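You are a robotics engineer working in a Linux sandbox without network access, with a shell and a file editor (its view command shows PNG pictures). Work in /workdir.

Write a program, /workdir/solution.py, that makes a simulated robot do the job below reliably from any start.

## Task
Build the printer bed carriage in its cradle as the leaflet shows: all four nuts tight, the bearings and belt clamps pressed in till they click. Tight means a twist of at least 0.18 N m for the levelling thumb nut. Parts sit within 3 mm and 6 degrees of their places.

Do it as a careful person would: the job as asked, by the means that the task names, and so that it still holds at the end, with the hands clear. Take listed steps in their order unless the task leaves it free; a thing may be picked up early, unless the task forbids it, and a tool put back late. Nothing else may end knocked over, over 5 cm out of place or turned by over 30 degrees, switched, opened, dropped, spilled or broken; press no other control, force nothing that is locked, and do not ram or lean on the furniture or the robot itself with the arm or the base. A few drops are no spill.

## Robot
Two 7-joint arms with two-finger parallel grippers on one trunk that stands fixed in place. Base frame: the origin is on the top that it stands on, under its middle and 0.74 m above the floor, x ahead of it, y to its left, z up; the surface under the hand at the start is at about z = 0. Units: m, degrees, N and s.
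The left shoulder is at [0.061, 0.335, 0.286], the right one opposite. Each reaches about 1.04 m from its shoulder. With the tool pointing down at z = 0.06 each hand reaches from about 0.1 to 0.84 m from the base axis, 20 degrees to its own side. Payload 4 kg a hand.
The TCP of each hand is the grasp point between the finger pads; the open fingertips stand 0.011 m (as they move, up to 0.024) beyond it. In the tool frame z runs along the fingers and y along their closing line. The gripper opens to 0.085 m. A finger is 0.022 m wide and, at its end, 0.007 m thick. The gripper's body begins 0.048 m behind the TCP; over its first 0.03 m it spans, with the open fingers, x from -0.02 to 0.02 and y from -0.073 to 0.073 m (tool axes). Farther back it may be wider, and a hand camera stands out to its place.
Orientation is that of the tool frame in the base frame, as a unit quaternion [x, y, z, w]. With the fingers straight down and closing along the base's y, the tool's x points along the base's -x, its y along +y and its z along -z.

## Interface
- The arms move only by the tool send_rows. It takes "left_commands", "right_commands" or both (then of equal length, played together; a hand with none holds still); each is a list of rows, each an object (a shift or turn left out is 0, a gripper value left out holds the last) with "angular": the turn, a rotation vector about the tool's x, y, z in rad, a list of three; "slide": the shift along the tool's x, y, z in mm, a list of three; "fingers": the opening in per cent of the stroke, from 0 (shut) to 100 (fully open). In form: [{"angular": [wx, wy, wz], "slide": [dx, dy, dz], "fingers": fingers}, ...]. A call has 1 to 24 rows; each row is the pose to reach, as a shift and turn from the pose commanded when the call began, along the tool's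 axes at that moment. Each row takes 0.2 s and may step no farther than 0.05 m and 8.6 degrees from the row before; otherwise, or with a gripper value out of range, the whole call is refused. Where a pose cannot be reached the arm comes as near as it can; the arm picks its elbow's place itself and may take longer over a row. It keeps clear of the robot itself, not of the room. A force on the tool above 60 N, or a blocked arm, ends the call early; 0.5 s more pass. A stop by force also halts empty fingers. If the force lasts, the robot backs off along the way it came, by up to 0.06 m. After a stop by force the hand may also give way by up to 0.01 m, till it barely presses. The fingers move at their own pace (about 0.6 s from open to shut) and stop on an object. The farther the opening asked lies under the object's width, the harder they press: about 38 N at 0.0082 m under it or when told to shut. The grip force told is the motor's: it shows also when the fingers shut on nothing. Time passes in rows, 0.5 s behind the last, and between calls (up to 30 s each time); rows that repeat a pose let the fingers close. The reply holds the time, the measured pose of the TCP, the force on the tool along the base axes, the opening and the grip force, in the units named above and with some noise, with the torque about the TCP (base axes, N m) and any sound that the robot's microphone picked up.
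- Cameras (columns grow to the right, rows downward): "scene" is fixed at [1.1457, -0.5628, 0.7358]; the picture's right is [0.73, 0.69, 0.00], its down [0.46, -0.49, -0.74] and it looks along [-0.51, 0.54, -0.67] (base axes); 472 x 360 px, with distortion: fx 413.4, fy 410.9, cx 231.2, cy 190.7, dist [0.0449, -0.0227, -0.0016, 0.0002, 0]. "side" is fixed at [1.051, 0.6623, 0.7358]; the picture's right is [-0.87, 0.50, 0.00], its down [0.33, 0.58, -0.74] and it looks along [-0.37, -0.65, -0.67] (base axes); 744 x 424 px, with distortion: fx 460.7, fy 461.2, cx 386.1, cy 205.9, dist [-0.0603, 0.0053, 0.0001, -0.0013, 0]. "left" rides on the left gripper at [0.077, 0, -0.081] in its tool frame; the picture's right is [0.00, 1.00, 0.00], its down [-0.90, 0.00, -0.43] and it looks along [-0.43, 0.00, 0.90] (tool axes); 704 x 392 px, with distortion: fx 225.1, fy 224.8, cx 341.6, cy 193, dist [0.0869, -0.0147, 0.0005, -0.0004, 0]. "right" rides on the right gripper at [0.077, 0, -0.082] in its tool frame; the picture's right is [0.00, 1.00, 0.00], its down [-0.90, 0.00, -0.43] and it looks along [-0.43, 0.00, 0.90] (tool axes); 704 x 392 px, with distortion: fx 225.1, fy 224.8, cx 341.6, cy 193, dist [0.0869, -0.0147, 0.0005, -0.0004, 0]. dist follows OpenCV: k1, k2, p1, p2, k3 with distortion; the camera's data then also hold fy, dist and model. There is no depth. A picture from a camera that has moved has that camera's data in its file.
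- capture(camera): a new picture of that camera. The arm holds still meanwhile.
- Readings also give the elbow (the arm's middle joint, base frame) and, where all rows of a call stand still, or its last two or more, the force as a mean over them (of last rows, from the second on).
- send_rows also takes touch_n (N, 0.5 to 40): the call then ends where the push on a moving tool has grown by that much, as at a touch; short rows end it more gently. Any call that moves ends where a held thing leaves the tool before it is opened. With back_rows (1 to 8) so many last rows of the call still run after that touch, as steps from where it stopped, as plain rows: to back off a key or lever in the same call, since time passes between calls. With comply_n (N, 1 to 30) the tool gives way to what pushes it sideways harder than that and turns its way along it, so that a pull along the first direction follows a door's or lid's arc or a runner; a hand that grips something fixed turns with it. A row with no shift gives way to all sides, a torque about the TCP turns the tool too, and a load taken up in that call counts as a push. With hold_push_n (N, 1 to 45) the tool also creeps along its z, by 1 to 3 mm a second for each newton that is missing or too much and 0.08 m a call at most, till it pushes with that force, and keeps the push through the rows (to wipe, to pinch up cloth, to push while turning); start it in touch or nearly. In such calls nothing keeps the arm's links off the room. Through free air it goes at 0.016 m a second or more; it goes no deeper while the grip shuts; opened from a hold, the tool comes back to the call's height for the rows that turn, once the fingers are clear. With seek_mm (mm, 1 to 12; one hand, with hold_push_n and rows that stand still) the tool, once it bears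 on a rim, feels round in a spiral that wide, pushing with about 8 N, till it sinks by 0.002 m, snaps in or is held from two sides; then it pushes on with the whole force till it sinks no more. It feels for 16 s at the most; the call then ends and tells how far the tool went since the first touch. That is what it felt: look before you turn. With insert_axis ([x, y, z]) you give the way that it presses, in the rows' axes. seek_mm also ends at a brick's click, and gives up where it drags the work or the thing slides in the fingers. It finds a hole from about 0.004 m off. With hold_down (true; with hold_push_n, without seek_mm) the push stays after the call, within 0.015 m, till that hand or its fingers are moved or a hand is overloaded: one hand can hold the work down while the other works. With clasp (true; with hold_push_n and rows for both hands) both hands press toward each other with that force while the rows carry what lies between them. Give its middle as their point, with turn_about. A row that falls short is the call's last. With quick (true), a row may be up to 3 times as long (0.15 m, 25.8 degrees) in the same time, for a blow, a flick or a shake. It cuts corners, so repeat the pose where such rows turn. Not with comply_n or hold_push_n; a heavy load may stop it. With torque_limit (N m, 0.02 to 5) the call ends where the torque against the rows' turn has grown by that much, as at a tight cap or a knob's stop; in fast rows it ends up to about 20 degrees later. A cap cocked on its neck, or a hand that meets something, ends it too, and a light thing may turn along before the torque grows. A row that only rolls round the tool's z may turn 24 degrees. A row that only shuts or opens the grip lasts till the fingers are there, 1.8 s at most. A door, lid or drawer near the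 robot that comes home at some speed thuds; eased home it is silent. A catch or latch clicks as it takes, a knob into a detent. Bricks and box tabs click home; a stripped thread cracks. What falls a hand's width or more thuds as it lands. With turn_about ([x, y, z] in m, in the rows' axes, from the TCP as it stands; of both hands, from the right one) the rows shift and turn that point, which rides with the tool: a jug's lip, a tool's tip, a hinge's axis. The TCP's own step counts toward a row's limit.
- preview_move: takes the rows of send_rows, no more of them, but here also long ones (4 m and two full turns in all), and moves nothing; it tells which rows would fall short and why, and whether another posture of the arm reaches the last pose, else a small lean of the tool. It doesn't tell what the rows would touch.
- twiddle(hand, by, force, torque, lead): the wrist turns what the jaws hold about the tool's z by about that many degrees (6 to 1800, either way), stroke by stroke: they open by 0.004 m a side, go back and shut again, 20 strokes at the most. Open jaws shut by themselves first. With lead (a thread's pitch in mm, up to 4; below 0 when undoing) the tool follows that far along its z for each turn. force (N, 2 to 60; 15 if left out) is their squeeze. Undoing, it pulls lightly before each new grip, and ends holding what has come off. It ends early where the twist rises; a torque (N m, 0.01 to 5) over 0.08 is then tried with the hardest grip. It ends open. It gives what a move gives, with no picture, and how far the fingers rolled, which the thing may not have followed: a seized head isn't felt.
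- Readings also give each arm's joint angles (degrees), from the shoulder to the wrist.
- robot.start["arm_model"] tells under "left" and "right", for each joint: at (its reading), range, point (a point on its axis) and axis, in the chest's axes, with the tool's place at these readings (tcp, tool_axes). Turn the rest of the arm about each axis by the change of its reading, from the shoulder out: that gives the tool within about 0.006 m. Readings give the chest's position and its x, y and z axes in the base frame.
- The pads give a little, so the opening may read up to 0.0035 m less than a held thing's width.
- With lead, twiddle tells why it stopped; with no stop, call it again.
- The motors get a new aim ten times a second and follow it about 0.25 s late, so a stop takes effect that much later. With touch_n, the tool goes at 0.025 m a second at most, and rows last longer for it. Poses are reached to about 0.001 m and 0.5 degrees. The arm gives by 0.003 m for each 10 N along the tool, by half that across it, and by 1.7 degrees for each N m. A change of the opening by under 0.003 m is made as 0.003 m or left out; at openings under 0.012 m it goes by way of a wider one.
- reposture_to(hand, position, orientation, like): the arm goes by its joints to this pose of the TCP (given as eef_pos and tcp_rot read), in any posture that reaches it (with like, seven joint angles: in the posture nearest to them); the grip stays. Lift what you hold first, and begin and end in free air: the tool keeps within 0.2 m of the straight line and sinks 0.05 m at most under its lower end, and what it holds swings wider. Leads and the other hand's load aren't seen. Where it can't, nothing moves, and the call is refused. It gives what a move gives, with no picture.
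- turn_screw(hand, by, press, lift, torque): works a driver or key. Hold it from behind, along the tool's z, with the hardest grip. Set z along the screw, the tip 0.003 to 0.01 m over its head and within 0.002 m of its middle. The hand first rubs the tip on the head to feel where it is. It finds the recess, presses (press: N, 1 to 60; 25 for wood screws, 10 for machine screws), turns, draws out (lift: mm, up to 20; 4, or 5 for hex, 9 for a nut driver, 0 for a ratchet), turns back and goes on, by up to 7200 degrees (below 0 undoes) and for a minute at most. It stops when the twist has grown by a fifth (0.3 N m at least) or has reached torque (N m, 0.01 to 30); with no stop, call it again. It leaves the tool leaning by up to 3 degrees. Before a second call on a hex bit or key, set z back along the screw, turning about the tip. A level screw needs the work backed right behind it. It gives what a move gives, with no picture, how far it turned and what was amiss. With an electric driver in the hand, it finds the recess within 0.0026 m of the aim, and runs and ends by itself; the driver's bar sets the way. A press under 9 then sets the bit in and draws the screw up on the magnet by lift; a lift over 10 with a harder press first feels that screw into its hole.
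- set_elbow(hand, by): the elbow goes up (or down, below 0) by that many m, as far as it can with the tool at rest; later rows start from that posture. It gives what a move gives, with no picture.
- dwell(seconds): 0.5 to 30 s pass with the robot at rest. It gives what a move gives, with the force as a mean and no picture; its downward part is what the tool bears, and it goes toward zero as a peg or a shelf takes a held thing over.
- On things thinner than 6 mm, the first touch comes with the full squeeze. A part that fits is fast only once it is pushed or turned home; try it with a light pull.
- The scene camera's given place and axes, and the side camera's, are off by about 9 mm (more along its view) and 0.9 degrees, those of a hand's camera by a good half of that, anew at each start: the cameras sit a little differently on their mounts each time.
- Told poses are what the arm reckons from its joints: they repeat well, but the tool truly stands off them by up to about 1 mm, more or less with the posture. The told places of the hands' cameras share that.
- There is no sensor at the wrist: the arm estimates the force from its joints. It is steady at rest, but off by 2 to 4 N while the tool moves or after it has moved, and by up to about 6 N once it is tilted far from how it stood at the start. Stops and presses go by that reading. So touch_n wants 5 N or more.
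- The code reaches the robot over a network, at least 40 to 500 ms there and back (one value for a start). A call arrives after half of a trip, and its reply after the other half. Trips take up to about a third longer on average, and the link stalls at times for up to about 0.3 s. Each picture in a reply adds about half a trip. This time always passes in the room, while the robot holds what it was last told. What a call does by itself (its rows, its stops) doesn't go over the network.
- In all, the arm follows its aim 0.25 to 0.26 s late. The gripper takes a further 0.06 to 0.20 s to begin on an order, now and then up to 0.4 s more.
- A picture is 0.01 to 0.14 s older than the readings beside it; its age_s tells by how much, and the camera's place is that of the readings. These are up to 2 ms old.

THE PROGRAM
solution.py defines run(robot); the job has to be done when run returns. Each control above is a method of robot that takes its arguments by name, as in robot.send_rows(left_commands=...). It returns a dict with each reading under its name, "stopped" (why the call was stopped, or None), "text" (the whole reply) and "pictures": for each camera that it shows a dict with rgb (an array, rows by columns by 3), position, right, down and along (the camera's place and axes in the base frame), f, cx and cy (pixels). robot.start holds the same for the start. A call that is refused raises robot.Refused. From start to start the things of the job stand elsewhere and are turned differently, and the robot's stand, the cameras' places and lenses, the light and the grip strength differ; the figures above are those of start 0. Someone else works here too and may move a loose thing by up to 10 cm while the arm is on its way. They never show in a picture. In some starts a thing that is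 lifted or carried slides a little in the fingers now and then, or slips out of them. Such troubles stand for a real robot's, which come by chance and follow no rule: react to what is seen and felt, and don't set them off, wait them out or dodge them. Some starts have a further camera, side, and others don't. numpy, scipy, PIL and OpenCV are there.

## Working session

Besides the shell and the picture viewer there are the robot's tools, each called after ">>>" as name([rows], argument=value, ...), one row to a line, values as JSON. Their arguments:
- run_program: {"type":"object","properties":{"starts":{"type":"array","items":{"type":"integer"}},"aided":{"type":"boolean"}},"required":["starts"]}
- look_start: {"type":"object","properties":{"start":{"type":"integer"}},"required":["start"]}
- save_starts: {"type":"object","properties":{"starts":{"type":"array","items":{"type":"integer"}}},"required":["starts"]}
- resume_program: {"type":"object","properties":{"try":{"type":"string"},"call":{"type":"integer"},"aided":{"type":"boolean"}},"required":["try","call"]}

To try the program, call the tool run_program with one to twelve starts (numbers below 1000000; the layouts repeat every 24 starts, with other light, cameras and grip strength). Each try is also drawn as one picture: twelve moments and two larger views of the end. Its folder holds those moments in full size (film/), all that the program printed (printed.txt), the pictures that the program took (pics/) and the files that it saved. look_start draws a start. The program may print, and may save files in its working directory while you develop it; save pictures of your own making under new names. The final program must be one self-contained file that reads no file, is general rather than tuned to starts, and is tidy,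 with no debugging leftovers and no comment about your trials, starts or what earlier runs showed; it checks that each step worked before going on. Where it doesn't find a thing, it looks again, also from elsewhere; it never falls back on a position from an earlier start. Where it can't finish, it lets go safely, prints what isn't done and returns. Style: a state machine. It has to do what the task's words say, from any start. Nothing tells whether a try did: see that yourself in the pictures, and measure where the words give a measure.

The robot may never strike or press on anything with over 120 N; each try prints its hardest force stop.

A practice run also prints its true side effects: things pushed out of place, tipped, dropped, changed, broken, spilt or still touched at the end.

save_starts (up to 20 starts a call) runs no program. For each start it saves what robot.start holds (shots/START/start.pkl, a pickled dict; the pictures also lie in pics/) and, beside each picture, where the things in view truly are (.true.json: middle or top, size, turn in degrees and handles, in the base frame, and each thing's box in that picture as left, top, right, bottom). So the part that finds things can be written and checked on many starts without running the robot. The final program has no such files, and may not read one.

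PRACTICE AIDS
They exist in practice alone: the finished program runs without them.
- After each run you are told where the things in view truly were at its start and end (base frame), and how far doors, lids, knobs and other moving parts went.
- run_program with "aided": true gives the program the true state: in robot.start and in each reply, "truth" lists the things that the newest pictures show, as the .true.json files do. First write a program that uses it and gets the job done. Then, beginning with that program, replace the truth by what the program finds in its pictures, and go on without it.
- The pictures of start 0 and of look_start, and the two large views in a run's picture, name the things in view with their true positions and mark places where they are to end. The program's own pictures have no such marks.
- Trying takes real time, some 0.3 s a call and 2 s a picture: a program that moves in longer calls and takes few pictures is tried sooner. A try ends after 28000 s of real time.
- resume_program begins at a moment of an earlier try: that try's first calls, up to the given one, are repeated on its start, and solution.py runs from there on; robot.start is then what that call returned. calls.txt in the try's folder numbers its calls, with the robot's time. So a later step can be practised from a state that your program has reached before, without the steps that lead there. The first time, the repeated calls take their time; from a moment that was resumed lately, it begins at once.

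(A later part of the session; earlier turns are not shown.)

```bash
cd /workdir && sed -n 1050,1530p solution.py
```

```text
    def rest(self, seconds=0.5):
        self.station.call("dwell", seconds=seconds)

    def fits(self, target, obstacles, hand, margin, link_margin=0.012):
        """Whether the arm can stand with its tool at this pose."""
        joints, strain = self.kinematics.solve(target)
        return (np.isfinite(strain[0]) and obstacles.clearance(moved_balls(target, hand)) >= margin
                and obstacles.clearance(self.kinematics.link_balls(joints[0])[0]) >= link_margin)

    def lifted(self, tool, hand, height):
        """A pose over this one with all of the hand above a height, drawn in or out where reach asks for it."""
        rise = max(height - lowest(moved_balls(tool, hand)), 0.0)
        inward = np.append(self.kinematics.shoulder[:2] - tool[:2, 3], 0)
        for pull in sorted(np.arange(-0.1, 0.21, 0.01), key=abs):
            target = pose(rise * Z + pull * inward / norm(inward)) @ tool
            if np.isfinite(self.kinematics.solve(target)[1][0]):
                return target
        return None

    def glide(self, ends, hand):
        """Poses between two ends, by way of the joints, with the lowest point of the hand on an even slope."""
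        first, last = self.kinematics.solve(ends)[0]
        count = int(max(np.abs(last - first).max() / (5 * DEG), norm(ends[1][:3, 3] - ends[0][:3, 3]) / 0.02)) + 2
        steps = [self.kinematics.forward(joints)[2] for joints in np.linspace(first, last, count)]
        levels = [lowest(moved_balls(step, hand)) for step in steps]
        return [raised(step, rise) for step, rise in zip(steps, np.linspace(levels[0], levels[-1], count) - levels)]

    def route(self, target, obstacles):
        """A clear path to a pose: up, across and down. A load stays as low as the way allows."""
        def passes(step, margin):
            return self.fits(step, obstacles, hand, margin, link_margin=0.004)

        hand, here = self.hand_and_load(), self.tool
        least = min(obstacles.clearance(moved_balls(end, hand)) for end in (here, target)) - MM
        heights = (0.0, 0.03 if len(self.load) else 0.06, 0.075, 0.1, 0.14, 0.2, 0.3)
        for height in heights if apart(here, target) < 0.05 else heights[1:]:
            ends = [self.lifted(end, hand, height) for end in (here, target)]
            if any(end is None for end in ends):
                continue
            steps, margin = self.glide(ends, hand), 0.012 if height else np.clip(least, 0.004, 0.012)
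            needed = [next((lift for lift in np.arange(0, 0.2, 0.008) if passes(raised(step, lift), margin)), 0.0)
                      for step in steps[1:-1]]
            distances = np.abs(np.subtract.outer(range(len(steps)), range(len(steps))))
            lifts = ([0.0, *needed, 0.0] - 0.015 * np.maximum(distances - 1, 0)).max(1)
            path = [raised(step, lift) for step, lift in zip(steps, lifts)]
            ramps = [between(low, high, share) for low, high in ((here, path[0]), (target, path[-1]))
                     for share in (0.3, 0.6, 1)]
            if (all(passes(step, margin) for step in path[1:-1])
                    and all(passes(step, min(0.004, least)) for step in ramps)):
                return [*path, target]
        raise Trouble(f"the {self.hand} arm has no clear way")

    def travel(self, target, obstacles):
        """Goes to a pose by a clear route, and raises the elbow again if it has swung aside on the way."""
        self.go(*self.route(target, obstacles))
        swivel = abs(self.joints[2])
        if swivel > 12 * DEG and obstacles.clearance(moved_balls(target, self.hand_and_load())) > 0.012:
            self.take_posture(target, steps=int(swivel / (25 * DEG)) + 1)

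    def take_posture(self, target, steps=1):
        """Goes by the joints to the posture with the elbow up. The more steps, the less the tool strays meanwhile."""
        for like in np.linspace(self.joints, self.kinematics.solve(target)[0][0], steps + 1)[1:]:
            stopped = self.station.call("reposture_to", hand=self.hand, position=target[:3, 3].tolist(),
                                        orientation=Rotation.from_matrix(target[:3, :3]).as_quat().tolist(),
                                        like=np.degrees(like).tolist())["stopped"]
            self.aim = self.tool if stopped else target
            if stopped or not self.near(target, 0.006):
                raise Trouble(f"the {self.hand} arm did not arrive: {stopped or 'it fell short'}")

    def sweep_clearance(self, target, obstacles):
        """The least gap on the way that take_posture would go."""
        first, last = self.joints, self.kinematics.solve(target)[0][0]
        hand = self.hand_and_load()
        return min(obstacles.clearance(self.balls(first + share * (last - first), hand))
                   for share in np.linspace(0.05, 1, 20))


# ---------------------------------------------------------------- the workplace

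class Station:
    """The robot at its bench, and what is known of the things on the bench."""

    def __init__(self, robot):
        self.robot = robot
        self.readings = dict(robot.start)
        self.arms = [Arm(self, hand) for hand in ("left", "right")]
        self.working = []
        self.cradle = self.bench = self.leaflet = None
        self.parts = []
        self.clicked = False
        self.failed_holds = Counter()

    def call(self, name, **arguments):
        try:
            reply = getattr(self.robot, name)(**arguments)
        except self.robot.Refused as refusal:
            raise Trouble(f"{name} was refused: {refusal}") from refusal
        self.readings.update(reply)
        self.clicked |= any(sound in str(reply.get("heard")) for sound in ("snap", "click"))
        return reply

    def obstacles(self, arm, without=(), parked=False):
        """All that this arm has to keep off; with `parked`, the other arm is taken to be out of the way."""
        room = Obstacles()
        room.add(np.eye(4), TRUNK)
        if self.cradle is None:
            room.add(np.eye(4), [UNKNOWN_BENCH])
        else:
            room.add(self.cradle, [BOARD, *STOPS])
            room.add(self.bench, SURROUNDINGS)
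            room.add(*((self.bench, LEAFLET_ANYWHERE) if self.leaflet is None else (self.leaflet, LEAFLET)))
        for other in self.arms:
            room.add_balls(np.array([(*other.kinematics.shoulder[:2], z, 0.05) for z in np.arange(0, 0.21, 0.04)]))
            if other is not arm and not (parked and other in self.working):
                balls = other.balls(other.joints, other.hand_and_load())
                room.add_balls(balls[balls[:, 3] > 0] + (0, 0, 0, 0.02))
        for part in self.parts:
            if part not in without:
                room.add(part.pose, part.kind.bulk)
        return room

    def park(self, arm):
        if not arm.near(arm.parking, 0.02):
            arm.travel(arm.parking, self.obstacles(arm))

    def make_way(self, arm):
        for other in self.working:
            if other is not arm:
                self.park(other)

    def unfold(self, arm):
        """Takes an arm from whatever posture it is in to its parking place, with the elbow up."""
        for lift in (0.0, 0.06, 0.12):
            target = raised(arm.parking, lift)
            if arm.tool[2, 3] < target[2, 3]:
                arm.follow([raised(arm.tool, target[2, 3] - arm.tool[2, 3])])
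            if arm.sweep_clearance(target, self.obstacles(arm)) > 0.005:
                arm.take_posture(target)
                return
        raise Trouble(f"the {arm.hand} arm has no room to unfold")

    def look(self, arm, choices):
        """A picture from the best of some tool poses, given with their costs; None if the arm can reach none."""
        self.make_way(arm)
        room, hand = self.obstacles(arm), arm.hand_and_load()
        poses, costs = zip(*choices)
        costs = costs + arm.kinematics.solve(poses)[1]
        for index in np.argsort(costs)[:np.isfinite(costs).sum()]:
            if arm.fits(poses[index], room, hand, 0.02):
                arm.travel(poses[index], room)
                return arm.capture()
        return None

    def nearest_arm(self, point):
        return min(self.working, key=lambda arm: norm(arm.kinematics.shoulder[:2] - point[:2]))

    def look_down(self, point, distance, arm, heading, slant=0.0):
        """A picture of a point from straight above or at a slant, as nearly as the arm can manage."""
        sight = CAMERA_LOOKS - 0.1 * CAMERA_DOWN
        choices = [(pose(point) @ pointing(turn, lean) @ pose(-(distance + extra) * sight - CAMERA_AT),
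                    3 * (lean + slant - 22 * DEG) ** 2 + 1 - np.cos(turn - heading) + 20 * extra)
                   for turn in np.arange(0, 360, 15) * DEG for lean in np.arange(-30, 61, 7.5) * DEG
                   for extra in (0.0, 0.04)]
        return self.look(arm, choices)

    def view_round(self, arm):
        """Pictures of all that lies within an arm's reach."""
        base = shift(*arm.kinematics.shoulder[:2])
        side = np.sign(base[1, 3])
        views = [self.look(arm, [(base @ spin(Z, side * heading * DEG) @ shift(reach, 0, 0.38) @ pointing(0, 25 * DEG),
                                  -reach) for reach in (0.3, 0.4, 0.5)]) for heading in (80, 20, -30)]
        self.park(arm)
        return [view for view in views if view is not None]

    def view_cradle(self, arm):
        """Pictures of the cradle with the hand rolled to several sides."""
        centre = self.cradle[:3, 3] + MAT_TOP * Z
        outward = centre[:2] - arm.kinematics.shoulder[:2]
        views = []
        for swing, roll, distance in ((0, -100, 0.11), (30, -30, 0.15), (0, 0, 0.08), (-30, 30, 0.15), (0, 100, 0.11)):
            heading = np.arctan2(outward[1], outward[0]) + swing * DEG
            views.append(self.look(arm, [
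                (pose(centre) @ pointing(heading, lean) @ spin(Z, roll * DEG) @ shift(z=-distance), 2 * lean ** 2)
                for lean in np.arange(-40, 61, 5) * DEG]))
        return [view for view in views if view is not None]

    def view_bench(self, arm, points, distance):
        """Pictures of those points of the bench that lie on this arm's side."""
        points = [point for point in carry(self.bench, points) if self.nearest_arm(point) is arm]
        views = [self.look_down(point, distance, arm, yaw_of(self.bench)) for point in points]
        return [view for view in views if view is not None]

    def calibrate(self, arm):
        """Finds how an arm's camera sits and tints; gives the pictures that this took."""
        near = self.view_cradle(arm)
        far = self.view_bench(arm, OVERVIEW, 0.33)
        if len(near) < 3:
            raise Trouble(f"the {arm.hand} arm cannot view the cradle")
        arm.mount, arm.cradle = calibrate(near + far, arm.mount, find_cradle(near, self.cradle))
        arm.gains = colour_gains(near, arm.cradle)
        for view in near + far:
            view.mount(arm.mount)
            view.balance(arm.gains)
        self.set_cradle(arm.cradle)
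        return far + near[1::2]

    def set_cradle(self, cradle):
        self.cradle = cradle
        self.bench = max((cradle @ spin(Z, side * 90 * DEG) for side in (1, -1)), key=lambda frame: frame[0, 0])

    # ------------------------------------------------------------ keeping track of the parts

    def of_kind(self, kind):
        return [part for part in self.parts if part.kind is kind]

    def floor(self, point, ceiling=np.inf):
        """The height of what a loose part would lie on at a point, under a ceiling; None outside the workplace."""
        if not covers(self.bench, [WORKPLACE], point):
            return None
        sheets = [(self.cradle, BOARD)] + [(part.pose, sheet) for part in self.parts
                                           if part.kind in FLAT and part.bottom < ceiling
                                           for layer in part.kind.layers for sheet in layer.solids]
        return max([0.0] + [carry(place, sheet)[:, 2].max() for place, sheet in sheets
                            if covers(place, [sheet], point)])

    def resting(self, place):
        """How a bearing lies at a place: level, or with one end up on the edge of something."""
        along = np.linspace(-0.022, 0.022, 23)
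        heights = np.array([self.floor(point, place[2, 3]) or 0.0 for point in carry(place, np.outer(along, X))])
        slopes = np.arange(-20, 21) * 0.015
        middles = (heights - np.outer(slopes, along)).max(1)
        best = np.argmin(middles + 1e-4 * np.abs(slopes))
        return (shift(*place[:2, 3], middles[best]) @ spin(Z, yaw_of(place)) @ spin(Y, -np.arctan(slopes[best]))
                @ BEARING.rests[0])

    def screens(self, kind, bottom=0.0):
        """What may hide a part of this kind in a picture, or look like it, apart from what it lies on."""
        solids = [*TRUNK, *(rod(*arm.kinematics.shoulder[:2] / MM, 0, 340, 50, 12) for arm in self.arms)]
        if self.leaflet is not None:
            solids += placed(self.leaflet, LEAFLET)
        if kind in (BEARING, REST):
            solids += placed(self.cradle, STOPS)
        for part in self.parts:
            if part.kind in SMALL:
                hides = part.fitted
            elif part.fitted:
                hides = kind in (BEARING, REST, CLAMP) and part.bottom > bottom - 0.002
            else:
                hides = kind in (BEARING, REST)
            solids += part.solids if hides else []
        return solids

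    def search(self, kind, views):
        """The loose parts of a kind that these pictures show, the likeliest first."""
        if kind in FLAT:
            place = find_flat(kind, views, self.bench, self.screens(kind))
            return [] if place is None else [Part(kind, place)]
        fallen = [find_upon(kind, views, self.screens, base) for base in self.parts
                  if base.fitted and (kind, base.kind) in SHOWS_UPON]
        finds = find_small(kind, views, self.screens(kind), self.floor) + [find for find in fallen if find.score > 0.55]
        return [Part(kind, place) for _, place in best_first(finds)]

    def take_stock(self, views):
        """Lists the loose parts anew."""
        self.parts = [part for part in self.parts if part.fitted]
        for kind in FLAT + SMALL:
            missing = kind.count - len(self.of_kind(kind))
            self.parts += self.search(kind, views)[:missing] if missing else []

    def loose(self, kind):
        return [part for part in self.of_kind(kind) if not part.fitted]

    def view_closely(self, point, slant=0.0):
        """Pictures of a point from two sides."""
        arm = self.nearest_arm(point)
        outward = point[:2] - arm.kinematics.shoulder[:2]
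        views = [self.look_down(point, 0.16, arm, np.arctan2(outward[1], outward[0]) + swing * DEG, slant)
                 for swing in (-60, 60)]
        if None in views:
            raise Trouble("no camera can be brought close")
        return views

    def inspect(self, part):
        """Finds from close by how a small part lies, and whether it leans on something.

        Slanted views settle a doubt, and tell which end of a standing clamp is up.
        """
        kind, point, screens = part.looks, part.middle, self.screens(part.kind, part.bottom)
        views = self.view_closely(point)
        finds = [find for find in find_small(kind, views, screens, partial(self.floor, ceiling=point[2]))
                 if apart(pose(carry(find.pose, centre_of(kind))), pose(point)) < 0.03]
        best = finds[0] if finds else best_fit(kind, views, [part.pose], ON_THE_BENCH, screens)
        if part.kind is BEARING:
            best = best._replace(pose=self.resting(best.pose))
        elif best.score < 0.78 or part.bottom > 0.012 or (kind is CLAMP and abs(best.pose[2, 2]) > 0.9):
            views = self.view_closely(point, 30 * DEG) + views
            middle = middle_of(kind.bulk)
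            upside_down = best.pose @ pose(middle, X * np.pi) @ pose(-middle)
            level = best_fit(kind, views, [best.pose, upside_down], ON_THE_BENCH, screens)
            leaning = find_leaning(kind, views, screens, self.floor, point)
            best = leaning if leaning.score > level.score + 0.08 else level
        if best.score < 0.45:
            raise Trouble(f"the {kind.name} is not where it should be")
        part.pose = best.pose
        self.measure(part, views)

    def shows_spring(self, seat, *views):
        """Whether a spring sits round the stud at a seat. Unless the given pictures tell so, looks from two sides."""
        def ringed(pictures):
            return resemblance(pictures, SPRING.layers[0], seat, {view: view.clear() for view in pictures}) > 0.2

        return ringed(views) or ringed(self.view_closely(seat[:3, 3]))

    def confirm(self, part, view):
        """Measures a part where it was just left; if one picture leaves a doubt, looks again from two sides."""
        expected = part.pose
        with suppress(Trouble):
            self.measure(part, [view])
            if apart(part.pose, expected) < 0.003:
                return
        part.pose = expected
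        self.measure(part, self.view_closely(part.middle))

    def measure(self, part, views):
        """Finds from close pictures where exactly a part is."""
        layers, over_bottom = part.looks.layers, part.bottom + 0.006
        around = [solid for other in self.parts if other is not part for solid in other.solids]
        screens = [solid for solid in around + placed(self.cradle, STOPS) if solid[:, 2].max() > over_bottom]
        round_from_above = part.kind in (SPRING, NUT) and abs(part.pose[2, 2]) > 0.99
        spread = ON_THE_BENCH * (1, 1, 1, 1, 1, 0.001 if round_from_above else 1)
        frame = pose(part.middle, Z * yaw_of(part.pose))
        found = fit(views, layers, part.pose, frame, spread, (10, 6, 3, 2), screens)
        if part.kind in FLAT:
            sure = found.support >= (0.35 if part.fast else 0.5)
            sure &= not part.fast or apart(found.pose, self.cradle) < 0.006
        else:
            sure = found.support >= 0.5 or resemblance(views, layers[0], found.pose,
                                                       {view: view.clear(screens) for view in views}) >= 0.45
        if not sure:
            raise Trouble(f"the {part.kind.name} is not where it should be")
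        part.pose = found.pose


# ---------------------------------------------------------------- planning how a part gets to its place

JAW_GAP = 0.004
Move = namedtuple("Move", "arm grasp start end last")


def over(tool):
    """The pose from which the hand looks at a part before taking it."""
    return raised(tool, 0.022) @ shift(z=-0.025)


def free_spots(station, part):
    """Some well spread places on the bare bench where a part can be set down and taken anew."""
    grid = carry(station.bench, [(x, y, 0.01) for x in np.arange(-0.28, 0.11, 0.02)
                                 for y in np.arange(-0.42, 0.43, 0.02)])
    radius = norm(np.vstack(part.kind.bulk) - middle_of(part.kind.bulk)).max()
    room = station.obstacles(None, [part], parked=True)
    gaps = room.gaps(np.column_stack([grid, np.full(len(grid), radius)]))
    stretch = sum(np.abs(norm(grid[:, :2] - arm.kinematics.shoulder[:2]) - 0.48) for arm in station.working)
    spots = []
    for index in np.argsort(0.1 * stretch - np.minimum(gaps, 0.08)):
        if gaps[index] > 0.022 and all(norm(grid[index] - spot) > 0.11 for spot in spots):
            spots.append(grid[index])
    return [shift(*spot[:2]) for spot in spots[:6]]


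def stages(station, part):
    """The ways in which a part can be set down on the bare bench."""
    kind = part.kind
    return [spot @ spin(Z, yaw) @ rest for spot in free_spots(station, part) for rest in kind.rests
            for yaw in np.arange(0, 360, 360 if len(kind.symmetries) > 4 and abs(rest[2, 2]) > 0.9 else 20) * DEG]


def cheapest_chain(costs, goal_count):
    """The links (place, hold, turn) on the cheapest way from the first place to one of the goals that follow it.

    In the graph of the search, each place of the part is joined to each hold that works there.
    """
    place_count, hold_count, _ = costs.shape
    graph = np.zeros((place_count + hold_count,) * 2)
    graph[:place_count, place_count:] = np.nan_to_num(costs.min(2), posinf=0)
    totals, before = dijkstra(graph, directed=False, indices=0, return_predecessors=True)
    chain = [1 + int(np.argmin(totals[1:1 + goal_count]))]
    if np.isinf(totals[chain[0]]):
        return []
    while chain[0] != 0:
        chain.insert(0, before[chain[0]])
    links = [(min(pair), max(pair) - place_count) for pair in zip(chain, chain[1:])]
    return [(*link, int(costs[link].argmin())) for link in links]


def plan_move(station, part, goals, final=None):
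    """The first move of the cheapest chain of moves that takes a part to one of the goals.

    Between moves the part is set down on a free spot, in any way that it can lie. A hold is an arm and a grasp;
    if a `final` hold is given, only that one may be used at the goals.
    """
    kind = part.kind
    places = np.array([part.pose, *goals, *stages(station, part)])
    holds = list(product(station.working, kind.grasps))
    rooms = {arm: station.obstacles(arm, [part], parked=True) for arm in station.working}
    hands = [np.vstack([hand_balls(grasp.width + gap) for gap in (0, 2 * JAW_GAP)]) for _, grasp in holds]

    tools = places[:, None, None] @ np.array(kind.symmetries) @ np.array([grasp.tool for _, grasp in holds])[:, None]
    costs = np.full(tools.shape[:3], np.inf)
    for index, (arm, grasp) in enumerate(holds):
        heights = tools[:, index, :, 2] @ np.column_stack([hands[index][:, :3], np.ones(len(hands[index]))]).T
        above = (heights - hands[index][:, 3]).min(-1) > 0.5 * MM
        if final is not None and not (arm is final.arm and grasp is final.grasp):
            above[1:1 + len(goals)] = False
        if above.any():
            strains = [arm.kinematics.solve(raised(tools[:, index][above], lift))[1] for lift in (0.0, 0.04)]
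            costs[:, index][above] = 0.7 + grasp.cost + station.failed_holds[arm, id(grasp)] + np.maximum(*strains)

    def surcharge(place, hold, turn):
        """Infinite where there is no room. Only where the part lies now may the room be tight, at a price."""
        arm, tool, hand = holds[hold][0], tools[place, hold, turn], hands[hold]
        steps = (tool, raised(tool, 0.012), over(tool))
        if all(arm.fits(step, rooms[arm], hand, 0.5 * MM) for step in steps):
            return float(place == 0 and rooms[arm].gaps(moved_balls(raised(tool, 0.002), hand)).min() < 0.0025)
        if place == 0 and all(arm.fits(step, rooms[arm], hand, 0.5 * MM, link_margin=0.0) for step in steps):
            return 4.0
        return np.inf

    checked = set()
    for _ in range(900):
        links = cheapest_chain(costs, len(goals))
        if not links:
            break
        if checked.issuperset(links):
            return Move(*holds[links[0][1]], tools[links[0]], tools[links[1]], last=len(links) == 2)
        for link in links:
            while link not in checked and np.isfinite(costs[link]):
                costs[link] += surcharge(*link)
                checked.add(link)
                link = (*link[:2], int(costs[link[:2]].argmin()))
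    raise Trouble(f"no hand can take the {kind.name} to its place")


Swing = namedtuple("Swing", "arm grasp yaw span")


def plan_swing(station, place):
    """How a hand can turn a nut at this place: clockwise from `yaw` through `span`.

    Far studs are out of reach for an upright hand, so the hand leans and swings round the stud on a cone.
    """
    choices = []
    for arm, grasp in product(station.working, TURNING_GRASPS):
        tools = np.array([place @ turn @ grasp.tool for turn in ANY_TURN])
        strains = np.maximum(*(arm.kinematics.solve(raised(tools, lift))[1] for lift in (0.0, 0.04)))
        for first, steps in product(range(len(tools)), (4, 6, 8)):
            sweep = np.arange(first, first - steps - 1, -1)
            choices.append((strains[sweep].max() + 3 * grasp.cost + 5 / steps, arm, grasp, tools[sweep]))
    rooms = {arm: station.obstacles(arm, [nut for nut in station.of_kind(NUT) if apart(nut.pose, place) < 0.01],
                                    parked=True) for arm in station.working}
    for cost, arm, grasp, tools in sorted(choices, key=lambda choice: choice[0]):
        hand = hand_balls(grasp.width + 2 * JAW_GAP)
        if np.isfinite(cost) and all(arm.fits(tool, rooms[arm], hand, MM) for tool in (*tools, over(tools[0]))):
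            return Swing(arm, grasp, yaw_of(tools[0] @ inverse(grasp.tool)), (len(tools) - 1) * 15 * DEG)
    raise Trouble("no hand can turn a nut there")


# ---------------------------------------------------------------- handling parts

IN_THE_HAND = np.array([2, 0.5, 2, 1, 6, 1])
TOUCH = 6
WIDTH_PLAY = 0.003


class Hold:
    """A part in a hand; `seat` is its pose in the tool frame, and `seen` how it showed when it was taken."""

    def __init__(self, station, part, move):
        self.station, self.part, self.arm, self.grasp = station, part, move.arm, move.grasp
        self.seat = self.seen = inverse(move.grasp.tool)
        self.origin, self.landing = move.start @ self.seat, move.end @ self.seat
        self.opening = move.grasp.width + 2 * JAW_GAP
```

```bash
cd /workdir && sed -n 1530,1996p solution.py
```

```text
        self.opening = move.grasp.width + 2 * JAW_GAP
        part.pose = self.origin

    @property
    def gripping(self):
        return self.arm.reading("grasp_force") > 5 and self.arm.opening > 0.004

    @property
    def crosswise(self):
        """Whether a standing clamp is a quarter turn from how it was thought to be; its head is nearly square."""
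        return (self.part.kind is CLAMP and tilt_of(self.origin) < 0.1
                and (self.arm.opening > 0.017) != (self.grasp.width > 0.017))

    def tool_for(self, place):
        return place @ inverse(self.seat)

    def approach(self):
        """Looks at the part from close by and brings the open fingers down round it."""
        station, part, arm = self.station, self.part, self.arm
        station.make_way(arm)
        arm.set_fingers(self.opening)
        arm.travel(over(self.tool_for(part.pose)), station.obstacles(arm))
        expected = part.pose
        station.measure(part, [arm.capture()])
        if apart(part.pose, expected) > 0.008:
            raise Trouble(f"the {part.kind.name} has moved")
        self.origin, tool = part.pose, self.tool_for(part.pose)
        arm.settle(raised(tool, 0.012))
        if arm.follow([tool], stride=0.002, touch_n=TOUCH) and not arm.near(tool, 0.002):
            raise Trouble(f"the fingers met something beside the {part.kind.name}")

    def take(self):
        arm, kind = self.arm, self.part.kind
        self.approach()
        arm.set_fingers(0.0)
        if abs(arm.opening - self.grasp.width) > WIDTH_PLAY:
            arm.set_fingers(max(self.opening, arm.opening + 2 * JAW_GAP))
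            raise Trouble(f"the fingers missed the {kind.name}")
        self.seat = self.seen = pose((inverse(arm.tool) @ self.tool_for(self.origin))[:3, 3] * (1, 0, 1)) @ self.seat
        self.seen = self.sight(arm.capture()).pose
        if kind in FLAT:
            self.seat = self.seen
        arm.load = moved_balls(self.seat, balls_of(kind.bulk))
        arm.go(raised(arm.aim, 0.02), stride=0.006)
        self.feel()

    def feel(self):
        if not self.gripping:
            raise Trouble(f"the {self.part.kind.name} slipped out of the fingers")

    def sight(self, view):
        """How the part sits in the hand, going by a picture."""
        found = fit([view], self.part.kind.layers, view.tool @ self.seen, view.tool, IN_THE_HAND, (8, 4, 2, 2))
        return found._replace(pose=inverse(view.tool) @ found.pose)

    def bring_over(self, place, height):
        """Takes the part over a place; gives a picture from there, and follows the part if it has slid."""
        self.arm.travel(self.tool_for(raised(place, height)), self.station.obstacles(self.arm, [self.part]))
        view = self.arm.capture()
        self.feel()
        found = self.sight(view)
        if self.part.kind in FLAT and found.support > 0.5:
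            self.seat = self.seen = found.pose
        self.part.pose = view.tool @ self.seat
        return view

    def height_over(self, place):
        self.part.pose = self.arm.tool @ self.seat
        return self.part.pose[2, 3] - place[2, 3]

    def lower(self, place, start):
        """Lowers the part straight to a place till it bears; gives how far over that place it is then."""
        self.arm.settle(self.tool_for(raised(place, start)))
        self.feel()
        self.arm.follow([self.tool_for(raised(place, -0.002))], stride=0.0015, touch_n=TOUCH)
        return self.height_over(place)

    def insert(self, place, depth):
        """Lowers the part into its seat, feeling for the way in if it bears on the rim; gives the height left."""
        arm, self.station.clicked = self.arm, False
        if self.lower(place, depth + 0.004) > depth / 2:
            arm.send([arm.aim] * 3, seek_mm=3, hold_push_n=8, insert_axis=(-arm.aim[2, :3]).tolist())
        return self.height_over(place)

    def let_go(self):
        self.arm.set_fingers(max(self.opening, self.arm.opening + 2 * JAW_GAP))
        self.arm.load = np.zeros((0, 4))
        tool = self.arm.aim
        self.arm.go(raised(tool, 0.012), over(tool), stride=0.008, slack=2.5)

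    def put_down(self, place):
        """Sets the part down. An early touch is tried again, since the force also jumps as the arm starts to move."""
        self.bring_over(place, 0.02)
        if self.lower(place, 0.01) > 0.004 and self.lower(place, 0.01) > 0.008:
            raise Trouble(f"something is in the way of the {self.part.kind.name}")
        self.let_go()
        self.part.pose = place

    def give_up(self):
        """Takes the part back to where it was; failing that, lowers it till it bears before letting go."""
        arm = self.arm
        if self.gripping and not self.part.fitted:
            with suppress(Trouble):
                arm.go(raised(arm.aim, 0.035), stride=0.006, slack=2.5)
                self.put_down(self.origin)
                return
            if self.gripping:
                self.part.pose = arm.tool @ self.seat
                arm.follow([raised(arm.aim, -self.part.bottom)], stride=0.004, touch_n=TOUCH)
        self.let_go()


def plan_press(station, part):
    """An arm, and the pose at which its shut fingertips just touch the top of a part.

    A flat top takes the lowest edge of leaning fingers. A bearing takes their ends, which then lean across it.
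    """
    top = pose(np.append(part.middle[:2], np.vstack(part.solids)[:, 2].max()))
    choices = []
    for arm, turn, lean in product(station.working, ANY_TURN, LEANS):
        on_edge = lean != 0 and part.kind is not BEARING
        tool = top @ turn @ pinch(0, lean, 0, (0, 0) if on_edge else (11, -11 * abs(np.sin(lean)))).tool
        if lean == 0 or on_edge or abs(tool[:3, 1] @ part.pose[:3, 0]) > 0.85:
            choices.append((arm, tool, 3 * lean ** 2 + 0.2 * apart(arm.tool, tool)
                            + max(arm.kinematics.solve([raised(tool, 0.02), raised(tool, -0.03)])[1])))
    for arm, tool, cost in sorted(choices, key=lambda choice: choice[2]):
        if np.isfinite(cost) and arm.fits(tool, station.obstacles(arm, [part], parked=True), hand_balls(0.0), 0.002):
            return arm, tool
    raise Trouble(f"no hand can press on the {part.kind.name}")


def press_home(station, part):
    """Presses on a part, harder step by step, till it clicks. The arm gives far under such a push."""
    arm, tool = plan_press(station, part)
    station.make_way(arm)
    arm.set_fingers(0.0)
    arm.travel(raised(tool, 0.02), station.obstacles(arm))
    arm.go(raised(tool, 0.008), stride=0.01)
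    for depth in np.arange(0.0, 0.045, 0.004):
        against_sliding = (arm.aim - tool)[:2, 3] - 0.5 * (arm.tool - tool)[:2, 3]
        stopped = arm.send([between(arm.aim, shift(*against_sliding, -depth) @ tool, share) for share in (0.5, 1)])
        if stopped or station.clicked or norm(arm.reading("force")) > 40 or apart(arm.tool, tool) > 0.007:
            break
    arm.send([between(arm.aim, raised(tool, 0.008), share) for share in np.linspace(0.2, 1, 5)])
    arm.go(raised(tool, 0.03), stride=0.01)


THREAD_LEAD = 0.0008
TIGHT_TWIST = 0.18


def stroke(swing, place, span):
    """Swings the open hand back round a nut, grips it with all its force, turns it and lets go.

    Gives the twist that was left at the end: how much the torque dropped as the fingers opened.
    """
    arm, grasp = swing.arm, swing.grasp

    def arc(first, last, press):
        return [pose(place[:3, 3] - press * Z, Z * (swing.yaw - angle)) @ grasp.tool
                for angle in np.linspace(first, last, int(abs(last - first) / (8.2 * DEG)) + 2)[1:]]

    back = arc(-yaw_of(spin(Z, -swing.yaw) @ arm.aim @ inverse(grasp.tool)), 0, 0)
    stopped = arm.send(back)
    if not stopped and not arm.near(back[-1], 0.002):
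        arm.reckon()
        arm.go(back[-1])
    if stopped or arm.send([arm.aim, *arc(0, span, MM)], fingers=0.0):
        raise Trouble("the hand was stopped while it turned a nut")
    if abs(arm.opening - grasp.width) > WIDTH_PLAY:
        raise Trouble("the nut is not between the fingers")
    loaded = arm.reading("torque")[2]
    arm.set_fingers(grasp.width + 2 * JAW_GAP)
    return loaded - arm.reading("torque")[2]


def tighten(swing, place):
    """Turns a nut down its stud to a place and on till the pads slip, and checks the twist that this takes.

    One reading of the twist is too noisy to tell a tight nut from a free one, and it varies with how the pads
    lie on the knurl, so the mean of several short strokes of different lengths is taken.
    """
    height = (swing.arm.aim @ inverse(swing.grasp.tool))[2, 3] - place[2, 3]
    for turns in (7, 2, 2):
        for _ in range(round(turns * 2 * np.pi / swing.span)):
            stroke(swing, raised(place, height), swing.span)
            height = max(height - THREAD_LEAD * swing.span / (2 * np.pi), 0.0)
        if np.mean([stroke(swing, place, span * DEG) for span in range(12, 34, 3)]) >= TIGHT_TWIST:
            return
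    raise Trouble("a nut does not get tight")


# ---------------------------------------------------------------- the job

PATIENCE = 8

# A picture that shows nothing of what is sought can make a fit fail; that is a trouble like any other.
FAULTS = (Trouble, ValueError, IndexError, cv2.error)


class Job:
    """The state machine. Each state is a method that does one step, checks it and returns the next state.

    locate -> calibrate -> choose
    choose -> inspect_part | fit_part | press_in | tighten_nut | look_again | finish
    inspect_part -> set_aside | fit_part | fit_nut, and fit_nut -> tighten_nut; all of these lead back to choose
    on a trouble -> recover -> check_studs -> survey -> choose, or locate_again -> calibrate, or at last finish
    """

    def __init__(self, robot):
        self.station = Station(robot)
        self.calibrated = False
        self.part = self.hold = self.swing = None
        self.troubles = 0

    def run(self, state):
        while state is not None:
            try:
                state = state()
            except FAULTS as trouble:
                state = self.after(trouble)

    def after(self, trouble):
        print(f"Trouble: {trouble}.")
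        self.troubles += 1
        if self.troubles > PATIENCE:
            return self.finish
        return self.recover if self.calibrated else self.locate_again

    # ------------------------------------------------------------ what is due

    def base_of(self, kind):
        return self.station.of_kind(ASSEMBLY[kind].base)[0]

    def free_seats(self, kind):
        frame = self.station.cradle if kind is BED else self.base_of(kind).pose
        taken = [part.pose for part in self.station.of_kind(kind) if part.fitted]
        return [frame @ seat for seat in ASSEMBLY[kind].seats
                if all(apart(frame @ seat, place) > 0.015 for place in taken)]

    @property
    def due(self):
        """The kind of part that the leaflet's first unfinished step is about."""
        for kind in ASSEMBLY:
            if sum(part.fast for part in self.station.of_kind(kind)) < kind.count:
                return kind
        return None

    @property
    def unfastened(self):
        return next((part for part in self.station.parts if part.fitted and not part.fast), None)

    def in_the_way(self, part):
        return part.kind in SMALL and not part.fitted and covers(self.station.cradle, [BOARD], part.middle, 0.005)

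    def choose(self):
        if self.due is None:
            return self.finish
        if self.unfastened is not None:
            return self.tighten_nut if self.due is NUT else self.press_in
        if not self.station.loose(self.due):
            return self.look_again
        seat = self.free_seats(self.due)[0]
        parts = ([part for part in self.station.parts if self.in_the_way(part)]
                 or sorted(self.station.loose(self.due), key=lambda part: apart(part.pose, seat)))
        self.part = parts[self.troubles % len(parts)]
        return self.inspect_part if self.part.kind in SMALL else self.fit_part

    # ------------------------------------------------------------ looking round

    def locate(self):
        station = self.station
        pictures = dict(station.robot.start["pictures"])
        views = [arm.view_of(pictures.pop(arm.hand)) for arm in station.arms]
        station.set_cradle(find_cradle(views + [View(picture) for picture in pictures.values()]))
        return self.calibrate

    def locate_again(self):
        """Looks for the cradle with each hand in turn, from high up."""
        station = self.station
        station.cradle = None
        for arm in station.arms:
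            station.unfold(arm)
        station.set_cradle(find_cradle([view for arm in station.arms for view in station.view_round(arm)]))
        return self.calibrate

    def calibrate(self):
        """Readies the arms that reach the cradle, and finds the parts."""
        station = self.station
        station.working = [arm for arm in station.arms
                           if norm(arm.kinematics.shoulder[:2] - station.cradle[:2, 3]) < 0.88]
        for arm in station.arms:
            station.unfold(arm)
        views = [view for arm in station.working for view in station.calibrate(arm)]
        station.leaflet = find_leaflet(views, station.bench)
        station.take_stock(views)
        self.calibrated, self.troubles = True, 0
        return self.choose

    def check_studs(self):
        """Looks at the free studs: a spring may have slipped out of the fingers onto its own."""
        for seat in self.free_seats(SPRING):
            if self.station.shows_spring(seat):
                self.station.parts.append(Part(SPRING, seat, fitted=True, fast=True))
        return self.survey

    def survey(self):
        station = self.station
        views = [view for arm in station.working for view in station.view_bench(arm, [*OVERVIEW, (0, 0, 0)], 0.33)]
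        station.take_stock(views)
        return self.choose

    def look_again(self):
        """Goes over the bench from lower down till the part that is due shows."""
        station = self.station
        station.take_stock([view for arm in station.working for view in station.view_bench(arm, CLOSE_VIEWS, 0.24)])
        if not station.loose(self.due):
            raise Trouble(f"no {self.due.name} is in sight")
        return self.choose

    def inspect_part(self):
        self.station.inspect(self.part)
        if self.in_the_way(self.part) or not self.part.level:
            return self.set_aside
        if self.part.kind is not self.due:
            return self.choose
        return self.fit_nut if self.due is NUT else self.fit_part

    # ------------------------------------------------------------ assembling

    def take(self, goals, final=None):
        """Takes the chosen part, and sets it down and takes it anew till it is held right for a goal."""
        station, part = self.station, self.part
        for _ in range(7):
            move = plan_move(station, part, goals, final)
            self.hold = Hold(station, part, move)
            self.hold.take()
            if not move.last:
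                self.hold.put_down(self.hold.landing)
            elif self.hold.crosswise:
                self.hold.put_down(self.hold.origin)
                part.pose = part.pose @ spin(Z, 90 * DEG)
            else:
                return self.hold
        raise Trouble(f"the {part.kind.name} does not come to lie right")

    def set_aside(self):
        """Lays a part that is on the cradle, or that leans on something, on the bare bench."""
        part = self.part
        hold = self.take(stages(self.station, part))
        hold.put_down(hold.landing)
        self.hold = None
        self.station.confirm(part, hold.arm.capture())
        return self.choose

    def line_up(self, hold, height):
        """Brings a part over its seat; gives where that is as this hand's camera sees it.

        Leaning fingers can hide the corner of the bed under them, which then shows from farther in.
        """
        station, kind = self.station, hold.part.kind
        view = hold.bring_over(hold.landing, height)
        if kind is BED:
            return hold.arm.cradle @ inverse(station.cradle) @ hold.landing
        base = self.base_of(kind)
        seat = inverse(base.pose) @ hold.landing
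        try:
            station.measure(base, [view])
        except Trouble:
            inward = shift(*(base.pose - hold.landing)[:2, 3] / 2)
            station.measure(base, [hold.bring_over(inward @ hold.landing, height + 0.01)])
            hold.bring_over(base.pose @ seat, height)
        return base.pose @ seat

    def fit_part(self):
        """Lays the bed, a spring, the plate, a bearing or a belt clamp into its seat."""
        station, kind = self.station, self.due
        depth = ASSEMBLY[kind].depth
        hold = self.take(self.free_seats(kind))
        place = self.line_up(hold, depth + 0.01)
        if hold.insert(place, depth) > depth / 2 and not station.clicked:
            raise Trouble(f"the {kind.name} does not go in")
        hold.let_go()
        part, self.hold = hold.part, None
        part.pose = place
        if kind in FLAT:
            station.confirm(part, hold.arm.capture())
        if apart(part.pose, place) > 0.004 or (kind is SPRING and not station.shows_spring(place, hold.arm.capture())):
            raise Trouble(f"the {kind.name} lies beside its place")
        part.fitted = True
        if kind not in (BEARING, CLAMP):
            part.fast, self.troubles = True, 0
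        return self.choose

    def press_in(self):
        part = self.unfastened
        if not self.station.clicked:
            press_home(self.station, part)
        part.fast = self.station.clicked
        if not part.fast:
            part.fitted = self.troubles < 2
            raise Trouble(f"the {part.kind.name} does not click in")
        self.troubles = 0
        return self.choose

    def fit_nut(self):
        """Sets a nut on a stud, aiming by pictures of the bed from both ends of the hand's swing."""
        station, bed = self.station, self.base_of(NUT)
        goal = self.free_seats(NUT)[0]
        seat, swing = inverse(bed.pose) @ goal, plan_swing(station, raised(goal, -NUT_ENTRY))
        hold = self.take([goal], swing)
        station.measure(bed, [hold.bring_over(pose(goal[:3, 3], Z * yaw), 0.018)
                              for yaw in (swing.yaw - swing.span, swing.yaw)])
        place = pose((bed.pose @ seat)[:3, 3], Z * swing.yaw)
        if not -0.0015 < hold.insert(place, ASSEMBLY[NUT].depth) < 0.008:
            raise Trouble("the thumb nut does not go on its stud")
        hold.part.pose = shift(*(hold.part.pose + place)[:2, 3] / 2, place[2, 3] - NUT_ENTRY)
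        hold.part.fitted, self.swing = True, swing
        hold.arm.load = np.zeros((0, 4))
        return self.tighten_nut

    def tighten_nut(self):
        station, nut = self.station, self.unfastened
        if self.hold is None:
            nut.fitted = False
            station.measure(nut, station.view_closely(nut.middle))
            nut.fitted = True
            tool = pose(nut.pose[:3, 3], Z * self.swing.yaw) @ self.swing.grasp.tool
            self.hold = Hold(station, nut, Move(self.swing.arm, self.swing.grasp, tool, tool, last=True))
            self.hold.approach()
        tighten(self.swing, nut.pose)
        nut.fast, self.troubles = True, 0
        self.hold.let_go()
        self.hold = None
        return self.choose

    # ------------------------------------------------------------ when things go wrong

    def free_hands(self):
        """Sets down what is held and draws the hand back."""
        hold, self.hold = self.hold, None
        if hold is not None:
            self.station.failed_holds[hold.arm, id(hold.grasp)] += 0.4
            hold.give_up()

    def recover(self):
        self.free_hands()
        return self.check_studs if self.due is SPRING else self.survey

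    def finish(self):
        """Clears the hands away and tells what is left undone."""
        for step in (self.free_hands, *(partial(self.station.park, arm) for arm in self.station.working)):
            try:
                step()
            except FAULTS as trouble:
                print(f"Trouble: {trouble}.")
        for kind in ASSEMBLY:
            done = sum(part.fast for part in self.station.of_kind(kind))
            if done < kind.count:
                print(f"Not done: {kind.name}, {done} of {kind.count} fitted.")
        if self.due is None:
            print("The bed carriage is built.")


def run(robot):
    job = Job(robot)
    job.run(job.locate)
```

```bash
cd /workdir && cat dev/sum.py; cat dev/hooks.py | head -120; ls runs/035_start200 | head -30; tail -30 runs/035_start200/log.txt | cut -c1-400; cat runs/036_start246/printed.txt; ls runs/036_start246/pics | tail -5
```

```text
# sum.py run-prefix [-v]
import glob,sys,re
for d in sorted(glob.glob(f'/workdir/runs/{sys.argv[1]}*'),key=lambda d:int(d.split('start')[1])):
    try: L=open(d+'/log.txt').read().split('\n')
    except Exception: print(d,'no log'); continue
    ins=[l.split('INSERT ')[1].split(' off')[0].split() for l in L if 'INSERT' in l]
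    g=[int(m) for l in L for m in re.findall(r' g(\d+) ',l)]
    print('==',d.split('/')[-1],L[-2][:60] if len(L)>1 else '','| grip',max(g or [0]),'| moves',sum('PLAN' in l for l in L),'seeks',sum("'seek_mm'" in l for l in L))
    print('   ins',' '.join(i[-2][:2]+i[-1] for i in ins),'| nuts',' '.join(re.search(r'turns (\S+)',l).group(1)+'/'+l.split(' |')[0].split()[-1] for l in L if 'TIGHTEN' in l))
    for l in L:
        if 'TROUBLE' in l or 'Error' in l or ('heard' in l and 'snap' not in l): print('   ',l[:20] if 'heard' in l else '', l[l.index('heard'):][:60] if 'heard' in l else l[:130])
# ---- development hooks
import pickle, time, traceback, base64, zlib, io
np.set_printoptions(precision=2, suppress=True, linewidth=200)
DEV = {'calls': 0, 'views': 0, 'station': None}
LOG = open('log.txt', 'w')
KINDS = {k.name: k for k in (*FLAT, *SMALL)}
def log(*a):
    st = DEV['station']
    print('[%d %.0fs]' % (DEV['calls'], st.readings.get('clock', 0) if st else 0), *a, file=LOG, flush=True)
def say(*a):
    log(*a); print(*a)
def show6(T):
    return '(%s | %s)' % (' '.join('%.1f' % v for v in T[:3, 3] * 1e3), ' '.join('%.1f' % v for v in turn_of(T) / DEG))
def truth_of(st, name, near):
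    ts = [t for t in st.readings.get('truth', []) if name in t['name']]
    if not ts: return None
    t = min(ts, key=lambda t: norm(np.array(t['centre'])[:2] - near[:2]))
    return t['centre'], t['yaw'], t['tilt']
_capture = Arm.capture
def _dev_capture(self):
    robot = self.station.robot
    self.rest()
    reply = robot.capture(camera=self.hand); DEV['calls'] += 1
    if 'truth' in reply: self.station.readings['truth'] = reply['truth']
    view = self.view_of(reply['pictures'][self.hand])
    DEV['views'] += 1
    view.number = DEV['views']; view.truth = reply.get('truth')
    ok, png = cv2.imencode('.png', reply['pictures'][self.hand]['rgb'])
    pickle.dump({**view.__dict__, 'rgb': png, 'maps': {}, 'hand': self.hand, 'opening': self.opening, 'joints': self.joints, 'gains': self.gains,
                 'truth': reply.get('truth'), 'state': freeze(self.station)}, open(f'view{view.number:03d}.pkl', 'wb'))
    log('view', view.number, self.hand)
    return view
Arm.capture = _dev_capture
_call = Station.call
def _dev_call(self, name, **a):
    DEV['station'] = self
    DEV['calls'] += 1
    r = _call(self, name, **a)
    hand = a.get('hand') or ('left' if 'left_commands' in a else 'right' if 'right_commands' in a else None)
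    arm = [x for x in self.arms if x.hand == hand]
    extra = {k: v for k, v in a.items() if k not in ('left_commands', 'right_commands', 'position', 'orientation', 'like', 'hand')}
    known = {k for k in r if k.startswith(('left_', 'right_', 'chest'))} | {'text', 'pictures', 'truth', 'clock', 'stopped'} | {k for k in r if 'allow a turn' in k}
    if name == 'dwell' and a['seconds'] == 0.5: return r
    log(name, hand, len(a.get(f'{hand}_commands', ())) or '', extra or '', *([np.round(arm[0].tool[:3, 3] * 1e3, 1), 'F', arm[0].reading('force'), 'T', arm[0].reading('torque'), 'w%.1f' % (arm[0].opening * 1e3), 'g%.0f' % arm[0].reading('grasp_force')] if arm else []),
        (r['stopped'] or '')[:110], {k: r[k] for k in r if k not in known} or '')
    return r
Station.call = _dev_call
_measure = Station.measure; _fit = fit; LASTFIT = [None]
def fit(*a, **k):
    LASTFIT[0] = _fit(*a, **k); return LASTFIT[0]
def _dev_measure(self, part, views, *a, **k):
    before = part.pose
    try: _measure(self, part, views, *a, **k); r = LASTFIT[0]
    except Trouble as e:
        log('measure failed', e); raise
    log('measure', part.kind.name, 'sup %.2f' % r.support, 'moved', show6(inverse(pose(before[:3, 3])) @ part.pose @ inverse(before) @ pose(before[:3, 3])), 'mid', part.middle * 1e3, 'yaw %.1f' % (yaw_of(part.pose) / DEG), 'truth', truth_of(self, part.kind.name, part.middle))
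    return r
Station.measure = _dev_measure
class _P(pickle.Pickler):
    def persistent_id(self, o):
        if isinstance(o, Kind): return ('kind', o.name)
        if DEV['station'] is not None and o is DEV['station'].robot: return ('robot', '')
        if isinstance(o, type) and globals().get(o.__name__) is o and o.__module__ == Station.__module__: return ('class', o.__name__)
        return None
def freeze(obj):
    st = DEV['station']
    if st is None: return None
    keep = st.readings; st.readings = {k: v for k, v in keep.items() if k not in ('pictures', 'text')}
    f = io.BytesIO()
    try: _P(f).dump(obj)
    finally: st.readings = keep
    return zlib.compress(f.getvalue())
def thaw(data, robot):
    class U(pickle.Unpickler):
        def persistent_load(self, p): return KINDS[p[1]] if p[0] == 'kind' else robot if p[0] == 'robot' else globals()[p[1]]
    return U(io.BytesIO(zlib.decompress(data))).load()
def checkpoint(name, obj):
    pickle.dump((DEV['calls'], freeze(obj)), open(f'state_{name}.pkl', 'wb')); log('CHECKPOINT', name, DEV['calls'])
def resumed(robot):
    if 'RESUME' not in globals(): return None
    DEV['calls'], data = pickle.loads(base64.b64decode(RESUME))
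    obj = thaw(data, robot)
    st = obj[0] if isinstance(obj, tuple) else getattr(obj, 'station', obj)
    for a in st.arms:
        if not hasattr(a, 'aim'): a.aim = a.tool
    DEV['station'] = st
    return obj
_sight = Hold.sight
def _dev_sight(self, view):
    f = _sight(self, view)
    mid = carry(view.tool @ self.seat, middle_of(self.part.kind.bulk))
    t = truth_of(self.station, self.part.kind.name, mid)
    log('sight', self.part.kind.name, 'sup %.2f' % f.support, 'slip', show6(f.pose @ inverse(self.seen)), 'true-seat', t and ((np.array(t[0]) - mid) * 1e3, t[2]))
    return f
Hold.sight = _dev_sight
_plan = plan_move
def plan_move(station, part, *a, **k):
    t = time.time(); m = _plan(station, part, *a, **k)
    f = lambda T: round(np.degrees(np.arctan2(T[2, 0], -T[2, 2])))
    log('PLAN', part.kind.name, m.arm.hand, 'w%.0f' % (m.grasp.width * 1e3), 'lean', f(m.start), f(m.end), 'from', m.start[:3, 3] * 1e3, 'to', m.end[:3, 3] * 1e3, 'last', m.last, '%.1fs' % (time.time() - t))
    return m
_insert = Hold.insert
def _dev_insert(self, place, depth):
    r = _insert(self, place, depth); log('INSERT', self.part.kind.name, '%.1f' % (r * 1e3), 'off', (self.part.pose - place)[:2, 3] * 1e3); return r
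Hold.insert = _dev_insert
_inspect = Station.inspect; _best_fit = best_fit; SCORES = []
def best_fit(kind, views, guesses, spread, screens):
    f = _best_fit(kind, views, guesses, spread, screens); SCORES.append('%s%.2f' % ('L' if spread is LEANING else '', f.score)); return f
def _dev_inspect(self, part):
    SCORES.clear()
    try: _inspect(self, part)
    finally: log('INSPECT', part.kind.name, ' '.join(SCORES), 'tilt %.0f' % (tilt_of(part.pose) / DEG), 'level', part.level, 'mid', part.middle * 1e3, 'truth', truth_of(self, part.kind.name, part.middle))
Station.inspect = _dev_inspect
_take_posture = Arm.take_posture
def _dev_take_posture(self, target, steps=1):
    log('POSTURE j3 %.0f steps %d' % (self.joints[2] / DEG, steps)); _take_posture(self, target, steps)
Arm.take_posture = _dev_take_posture
_dev_call2 = Station.call
def _dev_call3(self, name, **a):
    r = _dev_call2(self, name, **a)
calls.txt
film
film.png
log.txt
pics
printed.txt
solution.py
state_c0056.pkl
state_c0083.pkl
state_c0123.pkl
state_c0160.pkl
state_c0197.pkl
state_c0241.pkl
state_c0267.pkl
state_c0400.pkl
state_c0538.pkl
state_c0578.pkl
state_c0710.pkl
state_c0845.pkl
state_c0881.pkl
state_c0892.pkl
state_c0935.pkl
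state_c0948.pkl
state_c1040.pkl
state_c1051.pkl
state_c1126.pkl
state_c1135.pkl
view001.pkl
view002.pkl
view003.pkl
[1115 2293s] send_rows left 4  [540.7 360.2  57.3] F [-0.4  0.   1.4] T [ 0.04 -0.13  0.06] w17.9 g29  
[1116 2298s] send_rows left 21  [642.1  -2.1  94.9] F [ 1.8 -0.2  1.7] T [0.07 0.26 0.12] w17.9 g30  
[1118 2299s] view 108 left
[1118 2299s] sight belt clamp sup 0.84 slip (-0.2 0.0 -0.4 | -0.1 0.8 0.0) true-seat (array([-1.2 , -0.74,  0.3 ]), 1)
[1118 2299s] measure carriage plate sup 0.78 moved (-0.2 0.0 0.0 | 0.0 -0.0 -0.0) mid [641.13  20.48  42.01] yaw -90.5 truth ([0.641, 0.02, 0.042], 89.0, 0)
[1119 2300s] send_rows left 2 {'touch_n': 12} [640.9  -2.7  86.6] F [2.4 1.1 2.8] T [0.01 0.37 0.06] w17.9 g29  
[1120 2301s] send_rows left 2  [641.   -2.5  87.2] F [2.4 0.1 2.8] T [0.14 0.33 0.07] w17.9 g30  
[1121 2302s] send_rows left 2  [641.4  -2.6  87.3] F [1.3 0.8 2.2] T [-0.05  0.13  0.11] w17.9 g29  
[1122 2304s] send_rows left 2  [641.3  -2.5  87.4] F [0.9 1.  2. ] T [-0.08  0.07  0.05] w17.9 g29  
[1123 2304s] send_rows left 2  [641.4  -2.4  87.4] F [1.2 0.3 2. ] T [0.02 0.1  0.09] w17.9 g29  
[1124 2307s] send_rows left 10 {'touch_n': 6} [641.7  -2.   75.9] F [-0.2 -0.1  3.2] T [0.15 0.02 0.08] w17.9 g30 stopped in row 10 (left hand): the force on the tool changed by as much as was asked; the commanded pose now l {'stopped in row 10 (left hand)': "the force on the tool changed by as much as was asked; the commanded pose now lies on the row's line, as far along as the tool got"}
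[1124 2307s] INSERT belt clamp 1.4 off [0.34 0.44]
[1125 2308s] send_rows left 1  [641.6  -2.   75.7] F [-0.3 -0.2  2.5] T [ 0.15 -0.01  0.09] w25.8 g0  
[1126 2310s] send_rows left 7  [641.2  -2.4 123. ] F [-0.1 -0.1  1.9] T [-0.02  0.01  0.09] w25.8 g0  
[1126 2310s] CHECKPOINT c1126 1126
[1126 2310s] STATE press_in belt clamp
[1127 2312s] send_rows left 1  [641.2  -2.4 122.7] F [ 0.  -0.2  1.9] T [-0.01  0.04  0.08] w0.0 g24  
[1128 2313s] send_rows left 4  [641.   -3.  101.8] F [0.9 0.1 2.8] T [0.   0.11 0.02] w0.0 g24  
[1129 2314s] send_rows left 2  [640.5  -2.9  88.5] F [0.6 0.4 2.8] T [ 0.    0.09 -0.02] w0.0 g24  
[1130 2315s] send_rows left 2  [641.6  -2.1  82.8] F [-0.5  1.   4.1] T [-0.09 -0.12  0.06] w0.0 g20  
[1131 2316s] send_rows left 2  [641.6  -2.5  82.6] F [-0.8  1.9  9. ] T [-0.03 -0.1   0.06] w0.0 g20  
[1132 2317s] send_rows left 2  [641.8  -2.7  82.5] F [-2.7  2.4 14.1] T [-0.04 -0.01  0.05] w0.0 g20  
[1133 2318s] send_rows left 2  [641.5  -2.8  81.5] F [-3.4  3.6 18.7] T [0.04 0.11 0.04] w0.0 g20  {'heard': 'snap'}
[1134 2320s] send_rows left 5  [641.   -2.4  89.4] F [-0.4 -0.4  1.3] T [ 0.04 -0.14 -0.07] w0.0 g24  
[1135 2321s] send_rows left 3  [641.2  -2.2 111.7] F [ 0.1 -0.2  0.4] T [0.17 0.01 0.05] w0.0 g24  
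[1135 2321s] CHECKPOINT c1135 1135
[1135 2321s] STATE finish None
[1136 2327s] send_rows left 24  [541.6 460.6 265.2] F [ 0.6 -0.5  1.6] T [ 0.1  -0.05  0.08] w0.0 g24  
[1137 2330s] send_rows left 11  [389.1 559.5 331. ] F [-0.3  0.   2.3] T [ 0.16 -0.16  0.04] w0.0 g24  
[1137 2330s] END rss 235 cpu 53
Trouble: the fingers missed the levelling spring.
The bed carriage is built.
976_left.png
981_left.json
981_left.png
986_left.json
986_left.png
```

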